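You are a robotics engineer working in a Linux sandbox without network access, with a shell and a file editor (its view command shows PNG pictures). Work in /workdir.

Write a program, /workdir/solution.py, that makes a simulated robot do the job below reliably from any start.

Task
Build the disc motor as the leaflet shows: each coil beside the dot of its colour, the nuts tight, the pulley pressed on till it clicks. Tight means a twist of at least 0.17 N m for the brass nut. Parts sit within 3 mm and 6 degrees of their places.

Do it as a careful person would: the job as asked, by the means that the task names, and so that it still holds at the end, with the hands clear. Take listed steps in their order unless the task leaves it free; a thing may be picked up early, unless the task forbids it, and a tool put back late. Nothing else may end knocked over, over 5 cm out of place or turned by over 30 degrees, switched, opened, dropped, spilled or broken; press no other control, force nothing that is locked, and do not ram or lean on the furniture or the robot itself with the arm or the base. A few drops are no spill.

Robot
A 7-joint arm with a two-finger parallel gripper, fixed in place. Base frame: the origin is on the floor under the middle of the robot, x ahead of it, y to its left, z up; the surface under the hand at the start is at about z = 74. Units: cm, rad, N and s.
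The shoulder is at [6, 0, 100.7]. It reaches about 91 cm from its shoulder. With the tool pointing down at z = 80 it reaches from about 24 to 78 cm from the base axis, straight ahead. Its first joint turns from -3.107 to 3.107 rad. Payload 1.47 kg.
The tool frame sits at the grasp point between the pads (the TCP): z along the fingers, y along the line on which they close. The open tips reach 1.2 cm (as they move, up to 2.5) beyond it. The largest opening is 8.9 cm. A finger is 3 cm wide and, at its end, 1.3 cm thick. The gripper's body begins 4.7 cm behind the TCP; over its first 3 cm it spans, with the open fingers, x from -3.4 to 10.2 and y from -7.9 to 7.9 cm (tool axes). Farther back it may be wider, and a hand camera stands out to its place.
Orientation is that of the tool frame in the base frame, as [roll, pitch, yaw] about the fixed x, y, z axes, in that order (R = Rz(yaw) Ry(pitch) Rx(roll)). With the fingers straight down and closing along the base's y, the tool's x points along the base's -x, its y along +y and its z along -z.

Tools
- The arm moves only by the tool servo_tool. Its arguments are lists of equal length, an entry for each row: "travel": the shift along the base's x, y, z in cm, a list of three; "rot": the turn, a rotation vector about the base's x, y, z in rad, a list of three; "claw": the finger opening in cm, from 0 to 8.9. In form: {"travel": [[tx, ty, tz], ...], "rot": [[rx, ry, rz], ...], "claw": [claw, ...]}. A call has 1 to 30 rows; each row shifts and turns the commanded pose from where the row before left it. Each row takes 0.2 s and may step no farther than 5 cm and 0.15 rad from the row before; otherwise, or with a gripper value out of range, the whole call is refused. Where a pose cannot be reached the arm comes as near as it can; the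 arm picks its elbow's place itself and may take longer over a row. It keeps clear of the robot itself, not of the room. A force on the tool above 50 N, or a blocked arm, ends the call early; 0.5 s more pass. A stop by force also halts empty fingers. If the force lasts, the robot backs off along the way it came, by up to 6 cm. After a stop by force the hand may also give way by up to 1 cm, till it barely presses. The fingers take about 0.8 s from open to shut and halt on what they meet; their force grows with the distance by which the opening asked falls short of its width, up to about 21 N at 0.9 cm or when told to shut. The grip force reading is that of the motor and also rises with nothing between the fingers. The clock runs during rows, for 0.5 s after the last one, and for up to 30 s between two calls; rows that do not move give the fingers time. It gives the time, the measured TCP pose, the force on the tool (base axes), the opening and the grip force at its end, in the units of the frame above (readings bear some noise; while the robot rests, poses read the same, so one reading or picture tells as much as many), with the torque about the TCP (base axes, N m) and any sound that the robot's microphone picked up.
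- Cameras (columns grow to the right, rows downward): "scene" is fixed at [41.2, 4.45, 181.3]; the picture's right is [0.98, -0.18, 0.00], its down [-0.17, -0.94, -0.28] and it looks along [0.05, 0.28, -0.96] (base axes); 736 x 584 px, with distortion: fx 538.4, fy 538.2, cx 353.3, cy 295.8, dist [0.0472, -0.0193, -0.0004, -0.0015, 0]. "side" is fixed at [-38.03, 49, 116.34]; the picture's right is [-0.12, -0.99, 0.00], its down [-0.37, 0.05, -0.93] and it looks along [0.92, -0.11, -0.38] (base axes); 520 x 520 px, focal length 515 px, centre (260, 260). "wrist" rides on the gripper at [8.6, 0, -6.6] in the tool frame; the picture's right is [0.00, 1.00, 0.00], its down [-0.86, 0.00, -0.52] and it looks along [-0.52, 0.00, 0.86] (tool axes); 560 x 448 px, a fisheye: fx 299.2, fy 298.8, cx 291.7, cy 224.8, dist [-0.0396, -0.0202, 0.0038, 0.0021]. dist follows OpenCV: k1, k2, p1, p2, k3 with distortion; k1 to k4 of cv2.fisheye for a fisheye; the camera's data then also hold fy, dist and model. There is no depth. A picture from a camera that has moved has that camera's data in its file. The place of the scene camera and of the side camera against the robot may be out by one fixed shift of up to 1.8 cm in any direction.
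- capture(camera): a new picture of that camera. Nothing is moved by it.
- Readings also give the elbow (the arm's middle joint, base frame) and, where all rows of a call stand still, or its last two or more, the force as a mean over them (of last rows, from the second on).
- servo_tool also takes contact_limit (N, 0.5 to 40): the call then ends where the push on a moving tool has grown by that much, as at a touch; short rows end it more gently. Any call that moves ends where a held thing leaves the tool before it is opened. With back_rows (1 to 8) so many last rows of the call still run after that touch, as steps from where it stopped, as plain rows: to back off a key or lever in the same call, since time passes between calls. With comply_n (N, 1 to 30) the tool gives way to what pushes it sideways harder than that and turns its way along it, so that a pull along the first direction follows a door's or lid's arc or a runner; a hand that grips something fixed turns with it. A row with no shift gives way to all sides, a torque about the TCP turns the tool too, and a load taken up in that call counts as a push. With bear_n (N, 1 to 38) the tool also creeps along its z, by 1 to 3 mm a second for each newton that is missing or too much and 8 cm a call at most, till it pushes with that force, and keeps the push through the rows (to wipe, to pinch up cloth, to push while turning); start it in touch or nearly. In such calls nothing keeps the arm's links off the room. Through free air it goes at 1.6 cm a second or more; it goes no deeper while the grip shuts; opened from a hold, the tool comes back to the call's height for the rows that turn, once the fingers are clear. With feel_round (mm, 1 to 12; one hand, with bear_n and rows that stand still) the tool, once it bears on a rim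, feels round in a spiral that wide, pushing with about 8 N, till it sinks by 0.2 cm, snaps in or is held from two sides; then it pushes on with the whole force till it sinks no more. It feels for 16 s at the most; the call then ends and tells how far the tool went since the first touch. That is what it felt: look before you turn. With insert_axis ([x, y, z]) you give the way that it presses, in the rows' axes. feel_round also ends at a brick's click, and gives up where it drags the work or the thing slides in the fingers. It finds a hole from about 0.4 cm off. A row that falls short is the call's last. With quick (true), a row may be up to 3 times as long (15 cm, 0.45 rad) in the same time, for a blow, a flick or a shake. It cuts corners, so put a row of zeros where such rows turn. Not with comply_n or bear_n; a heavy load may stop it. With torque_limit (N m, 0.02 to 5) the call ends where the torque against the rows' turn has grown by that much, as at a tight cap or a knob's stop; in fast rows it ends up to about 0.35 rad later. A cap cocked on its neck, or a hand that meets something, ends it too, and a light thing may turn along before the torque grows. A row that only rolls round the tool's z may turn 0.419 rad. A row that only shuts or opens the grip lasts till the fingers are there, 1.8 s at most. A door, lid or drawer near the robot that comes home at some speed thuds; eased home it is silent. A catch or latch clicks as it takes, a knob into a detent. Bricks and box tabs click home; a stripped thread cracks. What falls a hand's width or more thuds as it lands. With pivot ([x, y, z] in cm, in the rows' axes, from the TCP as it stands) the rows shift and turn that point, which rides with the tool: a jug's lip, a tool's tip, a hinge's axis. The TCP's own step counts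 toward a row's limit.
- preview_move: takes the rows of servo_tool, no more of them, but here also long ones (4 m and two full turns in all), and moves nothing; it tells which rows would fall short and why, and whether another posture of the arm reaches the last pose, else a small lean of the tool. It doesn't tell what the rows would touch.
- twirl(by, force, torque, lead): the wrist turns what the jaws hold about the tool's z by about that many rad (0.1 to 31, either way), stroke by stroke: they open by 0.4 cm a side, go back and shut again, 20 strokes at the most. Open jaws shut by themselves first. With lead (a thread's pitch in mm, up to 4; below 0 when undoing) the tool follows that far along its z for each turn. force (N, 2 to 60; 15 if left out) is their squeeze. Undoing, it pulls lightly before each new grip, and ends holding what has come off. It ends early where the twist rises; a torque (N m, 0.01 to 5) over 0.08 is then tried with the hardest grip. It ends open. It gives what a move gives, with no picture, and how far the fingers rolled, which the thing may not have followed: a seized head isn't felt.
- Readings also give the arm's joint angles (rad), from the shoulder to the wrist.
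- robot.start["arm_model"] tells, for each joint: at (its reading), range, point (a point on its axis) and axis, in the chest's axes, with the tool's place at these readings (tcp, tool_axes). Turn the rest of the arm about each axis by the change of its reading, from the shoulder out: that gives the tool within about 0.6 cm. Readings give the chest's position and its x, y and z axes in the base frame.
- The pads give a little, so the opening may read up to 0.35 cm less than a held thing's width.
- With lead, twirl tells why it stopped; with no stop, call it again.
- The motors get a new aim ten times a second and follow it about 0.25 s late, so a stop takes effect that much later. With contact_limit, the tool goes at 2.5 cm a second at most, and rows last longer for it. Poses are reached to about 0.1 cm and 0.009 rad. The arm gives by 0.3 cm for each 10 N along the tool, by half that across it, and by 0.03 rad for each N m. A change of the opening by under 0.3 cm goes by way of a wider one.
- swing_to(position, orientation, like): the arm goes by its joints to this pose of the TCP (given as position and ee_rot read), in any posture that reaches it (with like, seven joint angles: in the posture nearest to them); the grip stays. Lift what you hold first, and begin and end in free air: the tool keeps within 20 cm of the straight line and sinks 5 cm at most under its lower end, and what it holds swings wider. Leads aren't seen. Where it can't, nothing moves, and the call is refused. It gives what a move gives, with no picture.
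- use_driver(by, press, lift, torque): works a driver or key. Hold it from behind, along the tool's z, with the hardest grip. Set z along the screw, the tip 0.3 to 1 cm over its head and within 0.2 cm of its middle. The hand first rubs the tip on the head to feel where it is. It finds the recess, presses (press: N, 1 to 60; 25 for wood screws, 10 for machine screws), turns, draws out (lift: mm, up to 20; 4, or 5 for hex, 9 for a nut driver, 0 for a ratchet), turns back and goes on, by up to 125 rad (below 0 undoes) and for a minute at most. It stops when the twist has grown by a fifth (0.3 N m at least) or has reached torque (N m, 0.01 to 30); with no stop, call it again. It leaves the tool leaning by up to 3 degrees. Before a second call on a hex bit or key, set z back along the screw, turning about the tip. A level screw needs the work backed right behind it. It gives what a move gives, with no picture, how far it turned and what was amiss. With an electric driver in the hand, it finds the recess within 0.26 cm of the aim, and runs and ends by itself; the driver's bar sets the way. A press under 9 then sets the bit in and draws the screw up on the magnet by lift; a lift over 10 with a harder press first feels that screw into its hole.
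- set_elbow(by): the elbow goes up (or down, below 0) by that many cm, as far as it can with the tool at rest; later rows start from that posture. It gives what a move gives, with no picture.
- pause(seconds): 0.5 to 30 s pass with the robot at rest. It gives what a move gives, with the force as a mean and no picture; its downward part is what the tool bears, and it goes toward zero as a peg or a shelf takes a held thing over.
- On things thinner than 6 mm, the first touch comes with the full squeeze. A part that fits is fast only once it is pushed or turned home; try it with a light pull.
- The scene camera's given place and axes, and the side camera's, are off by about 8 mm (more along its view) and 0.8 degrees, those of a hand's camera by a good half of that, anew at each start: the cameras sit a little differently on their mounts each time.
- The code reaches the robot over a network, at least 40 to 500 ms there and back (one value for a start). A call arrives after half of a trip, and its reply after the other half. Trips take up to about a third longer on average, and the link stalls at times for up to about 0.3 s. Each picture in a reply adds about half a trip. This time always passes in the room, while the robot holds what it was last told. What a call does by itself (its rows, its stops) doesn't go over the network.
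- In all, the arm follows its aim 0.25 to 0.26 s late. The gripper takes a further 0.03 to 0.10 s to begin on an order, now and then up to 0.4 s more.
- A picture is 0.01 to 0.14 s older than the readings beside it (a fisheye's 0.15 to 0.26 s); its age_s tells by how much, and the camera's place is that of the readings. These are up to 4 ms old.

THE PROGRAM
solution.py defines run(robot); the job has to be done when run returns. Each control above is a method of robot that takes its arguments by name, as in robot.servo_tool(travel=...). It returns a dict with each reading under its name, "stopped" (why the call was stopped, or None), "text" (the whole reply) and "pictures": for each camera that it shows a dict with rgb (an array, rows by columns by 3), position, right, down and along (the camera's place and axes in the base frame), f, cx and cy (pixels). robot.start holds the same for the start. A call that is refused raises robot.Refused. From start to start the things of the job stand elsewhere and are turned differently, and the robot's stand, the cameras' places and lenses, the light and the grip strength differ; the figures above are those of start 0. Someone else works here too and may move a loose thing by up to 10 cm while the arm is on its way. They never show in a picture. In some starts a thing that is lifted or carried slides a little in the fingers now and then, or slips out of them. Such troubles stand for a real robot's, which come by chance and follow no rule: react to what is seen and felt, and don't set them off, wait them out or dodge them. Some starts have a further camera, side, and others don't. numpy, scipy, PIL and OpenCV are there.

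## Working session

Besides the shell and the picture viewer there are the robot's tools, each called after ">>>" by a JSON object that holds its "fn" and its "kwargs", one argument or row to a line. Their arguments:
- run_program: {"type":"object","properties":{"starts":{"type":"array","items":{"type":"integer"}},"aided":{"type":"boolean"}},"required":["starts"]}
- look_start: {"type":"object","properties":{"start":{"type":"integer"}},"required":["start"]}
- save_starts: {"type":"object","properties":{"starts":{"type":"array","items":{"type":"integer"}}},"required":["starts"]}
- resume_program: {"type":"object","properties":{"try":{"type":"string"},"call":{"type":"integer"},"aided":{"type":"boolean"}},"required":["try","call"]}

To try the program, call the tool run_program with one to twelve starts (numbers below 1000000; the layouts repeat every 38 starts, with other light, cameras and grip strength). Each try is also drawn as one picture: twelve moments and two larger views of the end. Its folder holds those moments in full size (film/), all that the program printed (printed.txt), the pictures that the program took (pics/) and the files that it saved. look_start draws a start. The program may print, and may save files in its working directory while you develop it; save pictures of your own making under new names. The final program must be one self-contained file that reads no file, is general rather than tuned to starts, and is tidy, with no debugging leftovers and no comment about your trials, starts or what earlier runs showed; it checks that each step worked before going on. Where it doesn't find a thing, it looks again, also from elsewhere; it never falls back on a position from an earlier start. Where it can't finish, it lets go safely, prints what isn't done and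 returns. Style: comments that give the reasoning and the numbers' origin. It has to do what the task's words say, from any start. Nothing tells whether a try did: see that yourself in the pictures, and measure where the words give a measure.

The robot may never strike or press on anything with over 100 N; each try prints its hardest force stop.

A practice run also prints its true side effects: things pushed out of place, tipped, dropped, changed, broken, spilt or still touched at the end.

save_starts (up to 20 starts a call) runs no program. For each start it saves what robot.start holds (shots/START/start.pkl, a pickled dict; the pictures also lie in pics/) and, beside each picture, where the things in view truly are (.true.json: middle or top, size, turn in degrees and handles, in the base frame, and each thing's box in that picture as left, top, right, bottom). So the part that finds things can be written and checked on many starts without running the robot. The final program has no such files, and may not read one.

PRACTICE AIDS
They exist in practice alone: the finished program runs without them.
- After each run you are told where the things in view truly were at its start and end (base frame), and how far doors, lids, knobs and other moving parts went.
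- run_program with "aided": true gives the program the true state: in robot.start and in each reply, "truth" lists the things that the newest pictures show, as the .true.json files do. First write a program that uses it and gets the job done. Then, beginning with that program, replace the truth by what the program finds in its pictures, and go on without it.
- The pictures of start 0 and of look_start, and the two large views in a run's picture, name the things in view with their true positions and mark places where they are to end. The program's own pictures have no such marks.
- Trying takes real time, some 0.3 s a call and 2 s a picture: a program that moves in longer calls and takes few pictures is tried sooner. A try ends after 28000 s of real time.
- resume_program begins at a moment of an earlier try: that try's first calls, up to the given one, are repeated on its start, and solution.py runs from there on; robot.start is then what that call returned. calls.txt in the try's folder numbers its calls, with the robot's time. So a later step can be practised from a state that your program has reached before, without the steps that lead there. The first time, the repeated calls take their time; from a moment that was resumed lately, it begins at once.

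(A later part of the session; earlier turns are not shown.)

```bash
cd /workdir; ls; ls dev runs; cat dev/base.py
```

```text
dev
pics
runs
shots
solution.py
start0
v
dev:
ba.py
base.py
fitc.py
geo.py
leaf.py
lg.sh
mont.py
prof.py
t.py
x0.npy

runs:
003_start0
004_start0
005_start0
006_start0
007_start0
008_start0
009_start1
009_start14
009_start22
009_start25
009_start34
009_start4
import numpy as np, pickle, time
from scipy.spatial.transform import Rotation as Rot
np.set_printoptions(precision=3,suppress=True,linewidth=200)
SH=np.array([6,0,100.69])
def ori(psi,tilt=0):
    # tilt>0: fingers point toward the camera side (camera on top)
    return Rot.from_euler('z',psi)*Rot.from_euler('y',-tilt)*Rot.from_euler('x',np.pi)
def az(p): return np.arctan2(p[1],p[0]-6)
def wrap(a): return (a+np.pi)%(2*np.pi)-np.pi
def ik(p,R):
    a=az(p);e=np.array([np.cos(a),np.sin(a),0]);z=R.apply([0,0,1]);x=R.apply([1,0,0])
    th=np.arctan2(z@e,-z[2]);r=(np.array(p)-SH)@e-24.68*np.sin(th)-7.6*np.cos(th);h=p[2]-SH[2]+24.68*np.cos(th)-7.6*np.sin(th)
    d=min(np.hypot(r,h),64.8);el=np.pi-np.arccos((29.77**2+35.12**2-d*d)/(2*29.77*35.12))
    ua=np.arctan2(r,h)-np.arccos((29.77**2+d*d-35.12**2)/(2*29.77*d));j2=ua-.1773;j4=ua+el+.2226-j2
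    return [a,j2,0,j4,0,np.pi-th-j2-j4,float(wrap(a-np.arctan2(x[1],x[0])))]
class A:
    def __init__(s,robot):
        s.robot=robot;s.r=robot.start;s.p=np.array(s.r['position']);s.R=Rot.from_euler('xyz',s.r['ee_rot']);s.claw=8.9;s.f=open('log.txt','w');s.n=0
    def log(s,*a): print(*a,file=s.f,flush=True)
    def note(s,tag,r):
        s.r=r;s.n+=1
        e=np.array(r['position'])-s.p;w=(Rot.from_euler('xyz',r['ee_rot'])*s.R.inv()).as_rotvec()
        known={'stopped','text','clock','position','ee_rot','force','wrist_torque','finger_gap','finger_force','joint angles','elbow','chest position','chest axes','truth','pictures',"joints allow a turn about the tool's z of"}
        s.log(s.n,tag,r['clock'],np.array(r['position']),'e',e,w,'F',r['force'],r['wrist_torque'],'g',r['finger_gap'],r['finger_force'],'q',r['joint angles'],r['stopped'] or '',{k:v for k,v in r.items() if k not in known} or '')
        return r
    def sync(s): s.p=np.array(s.r['position']);s.R=Rot.from_euler('xyz',s.r['ee_rot'])
    def go(s,p=None,R=None,claw=None,step=3,hold=0,**k):
        p=s.p if p is None else np.array(p,float);R=s.R if R is None else R
        if claw is not None: s.claw=claw
        d=p-s.p;w=(R*s.R.inv()).as_rotvec()
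        n=int(max(1,np.ceil(np.linalg.norm(d)/step),np.ceil(np.linalg.norm(w)/.14)))
        r=s.robot.servo_tool(travel=[(d/n).tolist()]*n+[[0,0,0]]*hold,rot=[(w/n).tolist()]*n+[[0,0,0]]*hold,claw=[s.claw]*(n+hold),**k)
        s.p=p;s.R=R;s.note('go',r)
        if r['stopped']: s.sync()
        return r
    def swing(s,p,R):
        r=s.robot.swing_to(position=list(map(float,p)),orientation=R.as_euler('xyz').tolist(),like=[float(v) for v in ik(p,R)])
        s.p=np.array(p,float);s.R=R;return s.note('swing',r)
    def pause(s,t=.5): return s.note('pause',s.robot.pause(seconds=t))
    def snap(s,cam='wrist'):
        r=s.robot.capture(camera=cam);s.n+=1;pic=r['pictures'][cam]
        if cam=='wrist':
            Ri=Rot.from_euler('xyz',s.r['ee_rot']).inv()
            s.log(s.n,'snap',Ri.apply(pic['position']-s.r['position']),Ri.apply(pic['along']),list(r))
        return pic
def viewpose(t,dist,psi,tilt=0,off=0):
    R=ori(psi,tilt);a=.543-off
    return np.array(t)-R.apply(np.array([8.6,0,-6.6])+dist*np.array([-np.sin(a),0,np.cos(a)])),R
def tip(g): return 1.2+np.sqrt(5.5**2-(g/2-.9)**2)-4.204
def near(psi,p,sym=np.pi): return az(p)+((psi-az(p)+sym/2)%sym-sym/2)
class B(A):
    def settle(a,p,R):
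        a.go(p,R,step=1.5)
        for i in range(2):
            e=np.array(p)-a.r['position']
            if np.linalg.norm(e)<.06: break
            a.go(a.p+e*.8)
    def over(a,xy,z,psi,claw=None,safe=92,tilt=0):
        if a.p[2]<safe: a.go(np.r_[a.p[:2],safe])
        a.swing(np.r_[xy,max(safe,z)],ori(psi,tilt));a.go(np.r_[xy,z],claw=claw)
    def pick(a,name,xy,d,h,top,psi):
        a.log('PICK',name)
        a.over(xy,74+top+5,psi,d+1.4);a.snap()
        a.settle(np.r_[xy,74+h+tip(d)],ori(psi))
        a.go(claw=0);e=np.r_[xy,74]-a.r['position']
        a.go(a.p+[0,0,4],hold=1);a.snap();a.held=Rot.from_euler('z',-psi).apply(e)
        return -e[2]
    def put(a,name,xy,H,zent,zend,psi,d,lim=8,opn=True):
        a.log('PUT',name,'entry',zent+H,'end',zend+H)
        o=Rot.from_euler('z',psi).apply([a.held[0],0,0])[:2];xy=xy-o
        a.over(xy,zent+H+1.5,psi,safe=max(92,zent+H+3));a.settle(np.r_[xy,zent+H+.4],ori(psi));a.snap()
        r=a.go(a.p+[0,0,zend-zent-.4-.4],step=.3,contact_limit=lim)
        if a.r['position'][2]>zend+H+.25 and opn:
            a.snap();r=a.go(hold=2,bear_n=10,feel_round=4);a.log(r['text']);a.sync();a.snap()
        if opn:
            a.go(claw=d+.7);a.go(a.p+[0,0,5],hold=1);a.snap()
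```

```bash
cd /workdir; cat dev/geo.py dev/mont.py dev/prof.py dev/fitc.py dev/ba.py dev/lg.sh; cat solution.py | tail -80
```

```text
import numpy as np, cv2, json, pickle
from scipy.spatial.transform import Rotation as Rot
class Cam:
    def __init__(s,p):
        s.p=np.array(p['position'],float); s.R=np.array([p['right'],p['down'],p['along']],float)
        s.K=np.array([[p['f'],0,p['cx']],[0,p.get('fy',p['f']),p['cy']],[0,0,1.]])
        s.d=np.array(p.get('dist',[0,0,0,0,0]),float); s.fish=p.get('model')=='fisheye'; s.rgb=p.get('rgb')
    def proj(s,P):
        P=np.asarray(P,float); q=(P.reshape(-1,3)-s.p)@s.R.T
        if s.fish:
            r=np.hypot(q[:,0],q[:,1])+1e-12; t=np.arctan2(r,q[:,2]); t2=t*t; d=s.d
            k=t*(1+t2*(d[0]+t2*(d[1]+t2*(d[2]+t2*d[3]))))/r; x=q[:,0]*k;y=q[:,1]*k
        else:
            a=q[:,0]/q[:,2];b=q[:,1]/q[:,2];r2=a*a+b*b;d=s.d
            k=1+r2*(d[0]+r2*(d[1]+r2*d[4])); x=a*k+2*d[2]*a*b+d[3]*(r2+2*a*a); y=b*k+d[2]*(r2+2*b*b)+2*d[3]*a*b
        return np.stack([s.K[0,0]*x+s.K[0,2],s.K[1,1]*y+s.K[1,2]],-1).reshape(P.shape[:-1]+(2,))
    def ray(s,uv):
        uv=np.asarray(uv,float).reshape(-1,1,2)
        n=(cv2.fisheye.undistortPoints(uv,s.K,s.d[:4]) if s.fish else cv2.undistortPoints(uv,s.K,s.d)).reshape(-1,2)
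        v=np.c_[n,np.ones(len(n))]@s.R
        return v/np.linalg.norm(v,axis=1,keepdims=True)
    def on(s,uv,z):
        v=s.ray(uv); return s.p+v*((z-s.p[2])/v[:,2])[:,None]
def start(n): return pickle.load(open(f'/workdir/shots/{n}/start.pkl','rb'))
def load(png):
    p=json.load(open(png[:-4]+'.json')); p['rgb']=cv2.imread(png)[:,:,::-1].copy(); return p
import cv2,numpy as np,sys
def mont(files,cols,out,scale=1.0):
    ims=[cv2.imread(f) if isinstance(f,str) else f for f in files]
    ims=[cv2.resize(i,None,fx=scale,fy=scale,interpolation=cv2.INTER_AREA if scale<1 else cv2.INTER_CUBIC) for i in ims]
    h=max(i.shape[0] for i in ims);w=max(i.shape[1] for i in ims)
    rows=(len(ims)+cols-1)//cols
    M=np.zeros((rows*h,cols*w,3),np.uint8)
    for k,i in enumerate(ims): M[k//cols*h:k//cols*h+i.shape[0],k%cols*w:k%cols*w+i.shape[1]]=i
    cv2.imwrite(out,M)
if __name__=='__main__':
    mont(sys.argv[4:],int(sys.argv[2]),sys.argv[1],float(sys.argv[3]))
import sys; sys.path.insert(0,'dev')
from geo import *
from mont import mont
x0=np.load('dev/x0.npy')
def cam(f,x=x0):
    c=Cam(load(f));c.p=c.p+x[:3]@c.R-[.03,.07,0];c.R=Rot.from_rotvec(x[3:6]).as_matrix()@c.R;return c
def side(c,xy,z0,z1,w,s=70,gain=1.3):
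    d=np.array(xy)-c.p[:2];d/=np.linalg.norm(d);e=np.array([d[1],-d[0]])
    U,Z=np.meshgrid(np.arange(-w,w,1/s),np.arange(z1,z0,-1/s));P=np.stack([xy[0]+U*e[0],xy[1]+U*e[1],Z],-1);uv=c.proj(P).astype('f4')
    o=cv2.remap(c.rgb[:,:,::-1],uv[...,0],uv[...,1],cv2.INTER_CUBIC);o=np.clip(o*gain,0,255).astype('u1')
    for z in np.arange(np.ceil(z0),z1,1):
        y=int((z1-z)*s);cv2.line(o,(0,y),(o.shape[1],y),(0,255,0),1);cv2.putText(o,str(int(z)),(0,y),0,.5,(0,0,255))
    for u in np.arange(-int(w),w,1): cv2.line(o,(int((u+w)*s),0),(int((u+w)*s),o.shape[0]),(0,255,0),1)
    return o
def top(c,xy,z,w,s=70,gain=1.2,grid=True):
    X,Y=np.meshgrid(np.arange(-w,w,1/s),np.arange(w,-w,-1/s));uv=c.proj(np.stack([X+xy[0],Y+xy[1],0*X+z],-1)).astype('f4')
    o=cv2.remap(c.rgb[:,:,::-1],uv[...,0],uv[...,1],cv2.INTER_CUBIC);o=np.clip(o*gain,0,255).astype('u1')
    if grid:
      for u in np.arange(-int(w),w,1):
        k=int((u+w)*s);cv2.line(o,(k,0),(k,o.shape[0]),(0,255,0),1);cv2.line(o,(0,k),(o.shape[0],k),(0,255,0),1)
    return o
if __name__=='__main__':
    D='runs/004_start0/pics/%s_wrist.png'
    a=np.radians(138)
    S=lambda r,t:(43.41+r*np.cos(a+np.radians(t)),30.11+r*np.sin(a+np.radians(t)))
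    ims=[side(cam(D%'062'),(17.2,34.6),72,78.5,2.3),side(cam(D%'074'),(25.7,47.6),72,78.5,2.3),side(cam(D%'086'),(27,56.3),72,78.5,2.3),side(cam(D%'092'),(43.3,48.6),72.5,83.5,2.3),side(cam(D%'098'),(37.3,59.5),72,81,2.3,gain=2.5),side(cam(D%'055'),S(8,90),74,84.5,2.3)]
    mont(ims,6,'v/a.png')
import sys; sys.path.insert(0,'dev')
from prof import *
from scipy.optimize import least_squares
from scipy.ndimage import map_coordinates
np.set_printoptions(precision=3,suppress=True,linewidth=200)
def find(c,P,N,w=3):
    uv=c.proj(P);n=c.proj(P+N*.01)-uv;n/=np.linalg.norm(n,axis=1,keepdims=True)
    t=np.arange(-w-1,w+1.01,.25);q=uv[:,None]+t[None,:,None]*n[:,None]
    pr=cv2.remap(c.rgb.astype('f4'),q[...,0].astype('f4'),q[...,1].astype('f4'),cv2.INTER_CUBIC)
    g=np.linalg.norm(pr[:,6:]-pr[:,:-6],axis=2);tt=t[3:-3];k=g[:,1:-1].argmax(1)+1;i=np.arange(len(k))
    d=.5*(g[i,k-1]-g[i,k+1])/(g[i,k-1]-2*g[i,k]+g[i,k+1]-1e-6)
    return uv+n*(tt[k]+.25*np.clip(d,-1,1))[:,None],n,g[i,k]
def circle(cs,x,arc=None,fixz=False,w=3):
    x=np.array(x,float)
    for it in range(4):
        O=[]
        for c in cs:
            a=np.linspace(0,2*np.pi,60,endpoint=False)
            if arc: a0=np.arctan2(x[1]-c.p[1],x[0]-c.p[0]);a=a0+np.linspace(*arc,40)
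            N=np.c_[np.cos(a),np.sin(a),0*a];O.append((c,N)+find(c,x[:3]+N*x[3],N,w if it<2 else 1.5))
        z=x[2]
        r=least_squares(lambda x:np.concatenate([((c.proj(x[:3]+N*x[3])-e)*n).sum(1)*(g>12) for c,N,e,n,g in O]+[[(x[2]-z)*1000*fixz]]),x,loss='cauchy',f_scale=.4);x=r.x
    return x,np.median(abs(r.fun))
if __name__=='__main__':
    D='runs/004_start0/pics/%s_wrist.png';D3='runs/003_start0/pics/%s_wrist.png'
    cs=[cam(D%n) for n in ['011','017','023','030','036','048','055']]
    c0=np.array([43.401,30.121]);a=np.radians(138)
    pol=lambda x:(round(np.hypot(*(x[:2]-c0)),3),round((np.degrees(np.arctan2(*(x[:2]-c0)[::-1]))-138)%360,2))
    print('rim',circle(cs,[*c0,75.8,9.3],(-1.5,1.5)),circle(cs,[*c0,75.8,9.3]))
    for k in range(6):
        x,e=circle(cs,[*(c0+4.4*np.array([np.cos(a+k*np.pi/3),np.sin(a+k*np.pi/3)])),78.2,.65],(-1.7,1.7),w=5);print('pole',x,e,pol(x))
    ims=[top(cs[2],c0,75.8,9.6,45,1),top(cs[2],c0,78.2,9.6,45,1),top(cam(D3%'026'),(52.8,6.4),76.1,6,72),top(cam(D3%'031'),(68.4,18),74.4,9.6,45,1.6)]
    mont(ims,2,'v/a.png')
import sys,re; sys.path.insert(0,'dev')
from geo import *
from scipy.optimize import least_squares
from scipy.ndimage import map_coordinates
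np.set_printoptions(precision=3,suppress=True,linewidth=200)
D='runs/004_start0/pics/'
names=['003','011','017','023','030','036','042','048','055']
pics=[load(D+n+'_wrist.png') for n in names]
L=open('runs/004_start0/log.txt').read().split('\n');offs=[]
for l in L:
    if ' snap ' in l: offs.append(np.array(re.findall(r'\[([^\]]*)\]',l)[0].split(),float))
def mk(p,x,off=None):
    c=Cam(p)
    if off is not None:
        Rt=np.array([[0,1,0],[-.8559,0,-.517],[-.517,0,.8559]])
        c.p=c.p+(Rt@(np.array([8.63,0,-6.58])-off))@c.R
    c.p=c.p+x[:3]@c.R;c.R=Rot.from_rotvec(x[3:6]).as_matrix()@c.R;return c
def blobs(p):
    im=p['rgb'].astype('f4');c=Cam(p);out={}
    for k in range(6):
        a=np.radians(138+60*k);P=np.array([43.4+7.1*np.cos(a),30.1+7.1*np.sin(a),75.2])
        g=np.arange(-1.6,1.6,.02);X,Y=np.meshgrid(g,g);Q=P+np.stack([X,Y,0*X],-1);uv=c.proj(Q).astype('f4')
        o=cv2.remap(im,uv[...,0],uv[...,1],cv2.INTER_LINEAR);s=(o.max(2)-o.min(2));m=(s>s.max()*.5).astype('u1')
        n,lab,st,ce=cv2.connectedComponentsWithStats(m)
        if n<2: continue
        i=1+st[1:,4].argmax();r=np.sqrt(st[i,4]/np.pi)*.02
        ys,xs=np.nonzero(lab==i);ev=np.linalg.eigvalsh(np.cov(xs,ys))
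        if ev[1]/ev[0]<1.2 and .45<r<.7: out[k]=(c.proj(P+[-1.6+.02*ce[i,0],-1.6+.02*ce[i,1],0]),r,o[lab==i].mean(0))
    return out
B=[blobs(p) for p in pics]
for b in B: print({k:round(v[1],2) for k,v in b.items()})
print({k:v[2] for k,v in B[1].items()})
def dots(x): a=x[9]+np.radians(60)*np.arange(6);return np.c_[x[6]+x[10]*np.cos(a),x[7]+x[10]*np.sin(a),np.full(6,x[8])]
for mode in (0,1):
    def res(x):
        return np.concatenate([mk(p,x,o if mode else None).proj(dots(x)[k])-v[0] for p,b,o in zip(pics,B,offs) for k,v in b.items()])
    r=least_squares(res,[0,0,0,0,0,0,43.4,30.1,75.2,np.radians(138),7.1]);print(mode,r.x,np.degrees(r.x[9]),r.fun.std())
    print(np.sqrt(np.diag(np.linalg.inv(r.jac.T@r.jac)))*r.fun.std())
    if mode==0: np.save('dev/x0.npy',r.x)
T=[]
for i,l in enumerate(L):
    if ' snap ' in l: T.append(np.array(re.findall(r'\[([^\]]*)\]',L[i-1])[0].split(),float))
Rt=np.array([[0,1,0],[-.8559,0,-.517],[-.517,0,.8559]])
allp=[load(D+n+'_wrist.png') for n in names+['062','068','074','080','086','092','098']]
for p,t in zip(allp,T):
    c=Cam(p);print((c.p-t-(Rt@[8.63,0,-6.58])@c.R),end=' ')
def mk2(p,x,t):
    c=Cam(p);c.p=t+(Rt@[8.63,0,-6.58])@c.R
    c.p=c.p+x[:3]@c.R;c.R=Rot.from_rotvec(x[3:6]).as_matrix()@c.R;return c
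def res(x): return np.concatenate([mk2(p,x,o).proj(dots(x)[k])-v[0] for p,b,o in zip(pics,B,T) for k,v in b.items()])
r=least_squares(res,[0,0,0,0,0,0,43.4,30.1,75.2,np.radians(138),7.1]);print('\n',r.x,np.degrees(r.x[9]),r.fun.std())
d=${1:-$(ls -d runs/* | tail -1)}
sed -e 's/ q \[[^]]*\]//' -e "s/{'mean force': \(.*\)}/m\1/" -e 's/: the force on the tool changed by as much as was asked.*//' $d/log.txt | grep -vE "snap|^(clock|position|ee_rot|wrist_torque|finger_|joint|elbow|chest|force)" | tr -s ' ' | cut -c1-${W:-220}
    def go(s,p=None,R=None,claw=None,step=3,hold=0,**k):
        p=s.p if p is None else np.array(p,float);R=s.R if R is None else R
        if claw is not None: s.claw=claw
        d=p-s.p;w=(R*s.R.inv()).as_rotvec()
        n=int(max(1,np.ceil(np.linalg.norm(d)/step),np.ceil(np.linalg.norm(w)/.14)))
        r=s.robot.servo_tool(travel=[(d/n).tolist()]*n+[[0,0,0]]*hold,rot=[(w/n).tolist()]*n+[[0,0,0]]*hold,claw=[s.claw]*(n+hold),**k)
        s.p=p;s.R=R;s.note('go',r)
        if r['stopped']: s.sync()
        return r
    def swing(s,p,R):
        r=s.robot.swing_to(position=list(map(float,p)),orientation=R.as_euler('xyz').tolist(),like=[float(v) for v in ik(p,R)])
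        s.p=np.array(p,float);s.R=R;return s.note('swing',r)
    def pause(s,t=.5): return s.note('pause',s.robot.pause(seconds=t))
    def snap(s,cam='wrist'):
        r=s.robot.capture(camera=cam);s.n+=1;pic=r['pictures'][cam]
        if cam=='wrist':
            Ri=Rot.from_euler('xyz',s.r['ee_rot']).inv()
            s.log(s.n,'snap',Ri.apply(pic['position']-s.r['position']),Ri.apply(pic['along']),list(r))
        return pic
def viewpose(t,dist,psi,tilt=0,off=0):
    R=ori(psi,tilt);a=.543-off
    return np.array(t)-R.apply(np.array([8.6,0,-6.6])+dist*np.array([-np.sin(a),0,np.cos(a)])),R
def tip(g): return 1.2+np.sqrt(5.5**2-(g/2-.9)**2)-4.204
def near(psi,p,sym=np.pi): return az(p)+((psi-az(p)+sym/2)%sym-sym/2)
class B(A):
    def settle(a,p,R):
        a.go(p,R,step=1.5)
        for i in range(2):
            e=np.array(p)-a.r['position']
            if np.linalg.norm(e)<.06: break
            a.go(a.p+e*.8)
    def over(a,xy,z,psi,claw=None,safe=92,tilt=0):
        if a.p[2]<safe: a.go(np.r_[a.p[:2],safe])
        a.swing(np.r_[xy,max(safe,z)],ori(psi,tilt));a.go(np.r_[xy,z],claw=claw)
    def pick(a,name,xy,d,h,top,psi):
        a.log('PICK',name)
        a.over(xy,74+top+5,psi,d+1.4);a.snap()
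        a.settle(np.r_[xy,74+h+tip(d)],ori(psi))
        a.go(claw=0);e=np.r_[xy,74]-a.r['position']
        a.go(a.p+[0,0,4],hold=1);a.snap();a.held=Rot.from_euler('z',-psi).apply(e)
        return -e[2]
    def put(a,name,xy,H,zent,zend,psi,d,lim=8,opn=True):
        a.log('PUT',name,'entry',zent+H,'end',zend+H)
        o=Rot.from_euler('z',psi).apply([a.held[0],0,0])[:2];xy=xy-o
        a.over(xy,zent+H+1.5,psi,safe=max(92,zent+H+3));a.settle(np.r_[xy,zent+H+.4],ori(psi));a.snap()
        r=a.go(a.p+[0,0,zend-zent-.4-.4],step=.3,contact_limit=lim)
        if a.r['position'][2]>zend+H+.25 and opn:
            a.snap();r=a.go(hold=2,bear_n=10,feel_round=4);a.log(r['text']);a.sync();a.snap()
        if opn:
            a.go(claw=d+.7);a.go(a.p+[0,0,5],hold=1);a.snap()
def run(robot):
    a=B(robot);t0=time.time();D=[]
    T=robot.start['truth']
    def shot(tag):
        p=a.snap();D.append(dict(tag=tag,pic={k:v for k,v in p.items() if k!='rgb'},jpg=None,tcp=a.r['position'],rot=a.r['ee_rot'],gap=a.r['finger_gap']))
    a.go(np.r_[a.p[:2],110])
    A=[-35,-5,25,55,85]
    if az(a.p)>.45: A=A[::-1]
    for d in A:
        t=np.radians(d);p=[6+50*np.cos(t),50*np.sin(t),107]
        if d==A[0]: a.swing(p,ori(t,.543))
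        else: a.go(p,ori(t,.543),step=4.5,hold=1)
        shot('survey')
    c=np.array([t['centre'] for t in T if t['name']=='stator plate'][0]);c[2]=75.8;z=az(c)
    for k,tilt in [(0,.45),(0,0),(2,0),(-2,0)]:
        p,R=viewpose(c,22,z+k,tilt,.15)
        a.swing(p,R);shot('cal')
    seen={}
    for t in T[1:]:
        n=t['name'];p=np.array(t['centre']);r=np.hypot(p[0]-6,p[1])
        if seen.get(n,0)>=(2 if n in('ball bearing',) else 1): continue
        seen[n]=seen.get(n,0)+1
        tilt=0 if r<68 else .5
        q=np.r_[p[:2],89]
        if tilt: q[:2]-=max(5,r-77)*np.array([np.cos(az(p)),np.sin(az(p))])
        try:
            a.swing(q,ori(az(p)+(0 if tilt else np.random.uniform(-2,2)),tilt));shot(n)
        except robot.Refused as e: a.log(e)
    pickle.dump(D,open('shots.pkl','wb'))
    a.log(time.time()-t0)
```

```bash
cd /workdir; for s in 1 4 14 22 25 34; do ls runs/009_start$s/pics/*_wrist.png | wc -l; done; F=""; for s in 1 4 25 34; do F="$F $(ls runs/009_start$s/pics/*_wrist.png | sed -n 2,6p)"; done; python3 dev/mont.py v/a.png 5 0.7 $F; cat runs/009_start1/log.txt | cut -c1-250 | head -20; cat runs/009_start1/pics/000_wrist.json
```

```text
20
20
20
20
20
20
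1 go 1.0 [ 16.7   48.55 109.91] e [-0.04 -0.12 -0.09] [0. 0. 0.] F [0.3, 0.1, -1.1] [0.02, -0.01, 0.02] g 8.89 0.1 q [1.335, 0.072, 0.019, 1.578, -0.002, 1.491, -1.787]  
2 swing 3.8 [ 10.4   49.8  106.94] e [ 0.042 -0.01  -0.06 ] [0.001 0.001 0.002] F [0.0, 0.3, -0.9] [0.02, 0.0, -0.06] g 8.89 0.2 q [1.408, -0.309, 0.066, 2.276, 0.042, 0.628, -0.033]  
3 snap [ 8.657  0.139 -6.626] [-0.515 -0.     0.857] ['stopped', 'text', 'taken', 'truth', 'pictures']
4 go 6.0 [ 34.8   40.71 106.89] e [ 0.121 -0.248 -0.11 ] [-0.001  0.002 -0.002] F [-0.9, 0.1, 0.0] [-0.03, -0.02, -0.02] g 8.89 0.1 q [1.11, -0.314, -0.143, 2.276, -0.075, 0.635, 0.051]  
5 snap [ 8.675  0.065 -6.559] [-0.517 -0.     0.856] ['stopped', 'text', 'taken', 'truth', 'pictures']
6 go 8.3 [ 51.23  21.08 107.37] e [-0.085 -0.051  0.37 ] [ 0.001 -0.002  0.002] F [1.0, 0.4, -0.3] [0.0, -0.03, 0.02] g 8.89 0.1 q [0.819, -0.333, -0.349, 2.265, -0.202, 0.653, 0.145]  
7 snap [ 8.701  0.039 -6.489] [-0.517 -0.     0.856] ['stopped', 'text', 'taken', 'truth', 'pictures']
8 go 10.5 [ 55.75  -4.46 107.02] e [-0.06  -0.102  0.02 ] [ 0.001 -0.     0.003] F [0.2, 0.2, 0.6] [0.0, 0.01, -0.01] g 8.89 0.1 q [0.536, -0.368, -0.567, 2.262, -0.34, 0.668, 0.243]  
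9 snap [ 8.727 -0.019 -6.518] [-0.518 -0.001  0.856] ['stopped', 'text', 'taken', 'truth', 'pictures']
10 go 12.8 [ 46.86 -28.63 107.  ] e [-0.098  0.049  0.   ] [ 0.002  0.001 -0.002] F [0.7, -0.6, 0.7] [0.01, 0.0, 0.0] g 8.89 0.0 q [0.229, -0.431, -0.745, 2.251, -0.501, 0.714, 0.363]  
11 snap [ 8.691 -0.103 -6.491] [-0.518  0.     0.856] ['stopped', 'text', 'taken', 'truth', 'pictures']
12 swing 14.9 [30.64 19.77 88.06] e [ 0.018  0.005 -0.021] [-0.003  0.001 -0.003] F [0.7, 1.0, 0.0] [-0.03, 0.02, 0.03] g 8.89 0.1 q [0.672, -0.719, 0.007, 3.089, 0.0, 0.325, 0.005]  
13 snap [ 8.71   0.08  -6.515] [-0.517 -0.001  0.856] ['stopped', 'text', 'taken', 'truth', 'pictures']
14 swing 16.5 [35.35 23.51 89.53] e [0.086 0.019 0.007] [ 0.001  0.001 -0.002] F [0.5, 0.5, 0.1] [0.02, 0.0, -0.01] g 8.89 0.1 q [0.67, -0.216, 0.005, 2.491, 0.003, 0.866, -0.002]  
15 snap [ 8.75   0.042 -6.55 ] [-0.516 -0.001  0.856] ['stopped', 'text', 'taken', 'truth', 'pictures']
16 swing 19.7 [35.55 23.51 89.54] e [-0.006 -0.012  0.017] [ 0.     0.002 -0.   ] F [0.0, 0.2, -0.5] [0.04, 0.0, 0.0] g 8.89 0.1 q [0.714, -0.209, -0.044, 2.484, -0.009, 0.869, -1.997]  
17 snap [ 8.515  0.078 -6.583] [-0.517  0.001  0.856] ['stopped', 'text', 'taken', 'truth', 'pictures']
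18 swing 25.1 [35.36 23.74 89.56] e [ 0.003 -0.03   0.037] [-0.002 -0.002  0.003] F [0.5, -0.8, -0.2] [0.01, 0.01, -0.01] g 8.89 0.2 q [0.675, -0.211, 0.005, 2.485, -0.002, 0.866, 2.004]  
19 snap [ 8.665 -0.105 -6.553] [-0.518 -0.     0.855] ['stopped', 'text', 'taken', 'truth', 'pictures']
20 swing 27.4 [21.85 33.88 88.99] e [-0.05 -0.02 -0.01] [-0.002  0.001 -0.001] F [0.1, 0.2, 0.3] [-0.01, -0.05, 0.02] g 8.89 0.1 q [1.059, -0.211, 0.073, 2.501, 0.021, 0.853, 0.822]  
{"position": [8.22, 48.68, 110.86], "right": [-0.0007, 1.0, 0.0009], "down": [0.856, 0.0001, 0.5169], "along": [0.5169, 0.0011, -0.856], "f": 299.2, "cx": 291.7, "cy": 224.8, "fy": 298.8, "dist": [-0.0396, -0.0202, 0.0038, 0.0021], "model": "fisheye", "age_s": 0.233}
```

View /workdir/v/a.png

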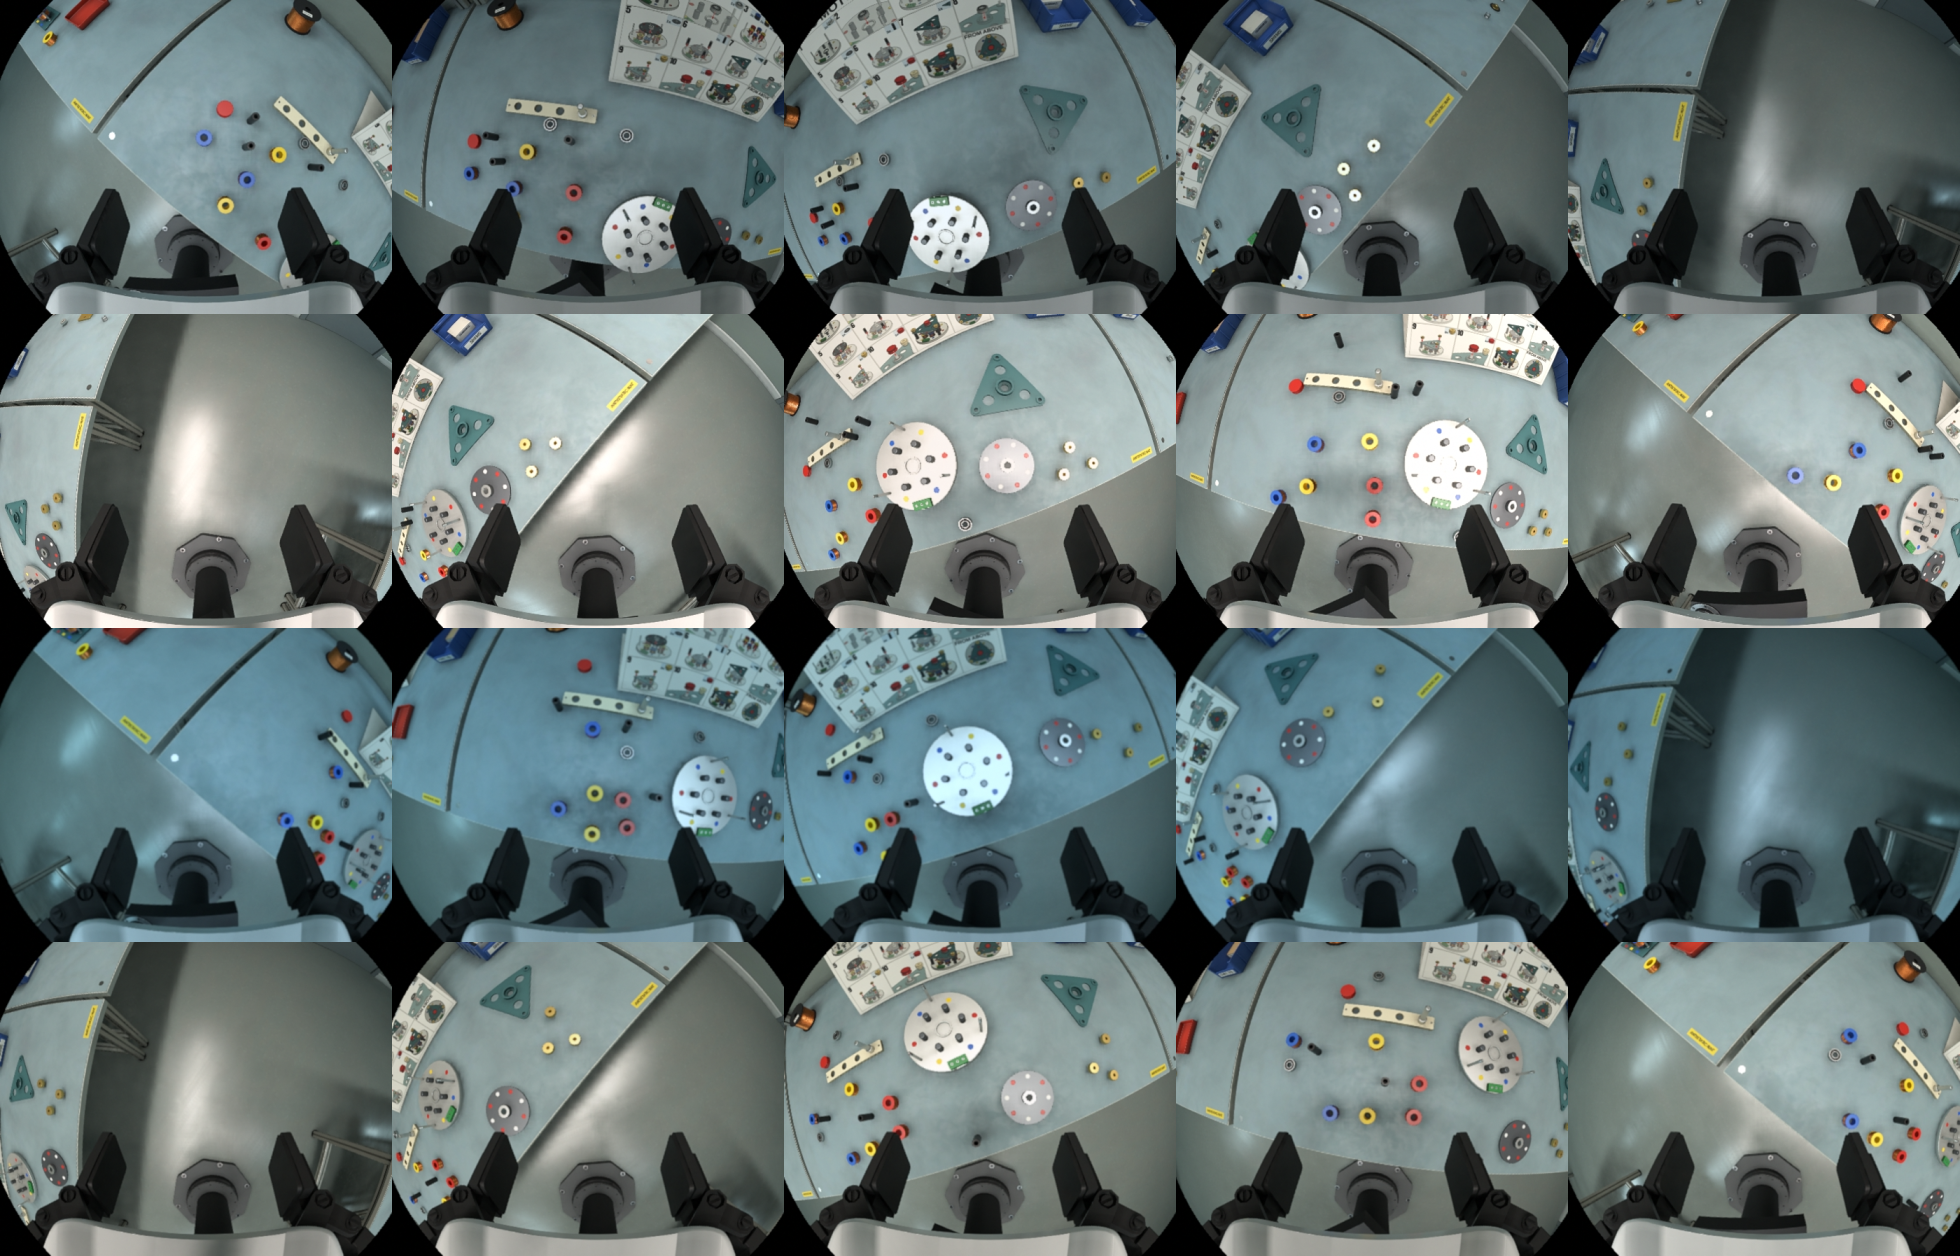

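```bash
cd /workdir; F=""; for s in 4 25; do F="$F $(ls runs/009_start$s/pics/*_wrist.png | sed -n 7,20p)"; done; python3 dev/mont.py v/a.png 7 0.5 $F; python3 - <<'E'
import json,numpy as np,glob
np.set_printoptions(precision=1,suppress=True,linewidth=220)
print(open('shots/0/pics/000_scene.true.json').read()[:900])
E
ls shots/0 shots/0/pics; ls runs/009_start1
```

```text
{"time_s": 0.0, "things": [{"name": "stator plate", "centre": [43.4, 30.1, 78.5], "size": [18.6, 18.6, 9.0], "yaw": 138.0, "tilt": 0, "foot_top_z": [74.0, 83.0], "box": [295, 281, 387, 374]}, {"name": "red pole coil", "centre": [30.1, 24.2, 75.2], "size": [3.2, 3.2, 2.4], "yaw": 144.0, "tilt": 0, "foot_top_z": [74.0, 76.4], "box": [271, 359, 289, 377]}, {"name": "yellow pole coil", "centre": [17.2, 34.6, 75.2], "size": [3.2, 3.2, 2.4], "yaw": -85.0, "tilt": 0, "foot_top_z": [74.0, 76.4], "box": [200, 319, 218, 337]}, {"name": "blue pole coil", "centre": [13.8, 53.8, 75.2], "size": [3.2, 3.2, 2.4], "yaw": 131.0, "tilt": 0, "foot_top_z": [74.0, 76.4], "box": [175, 234, 193, 253]}, {"name": "red pole coil", "centre": [36.9, 43.8, 75.2], "size": [3.2, 3.2, 2.4], "yaw": -67.0, "tilt": 0, "foot_top_z": [74.0, 76.4], "box": [291, 261, 307, 279]}, {"name": "yellow pole coil", "centre": [22.2, 43
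shots/0:
pics
start.pkl

shots/0/pics:
000_scene.json
000_scene.png
000_scene.true.json
000_side.json
000_side.png
000_side.true.json
000_wrist.json
000_wrist.png
000_wrist.true.json
calls.txt
film
film.png
log.txt
pics
printed.txt
shots.pkl
solution.py
```

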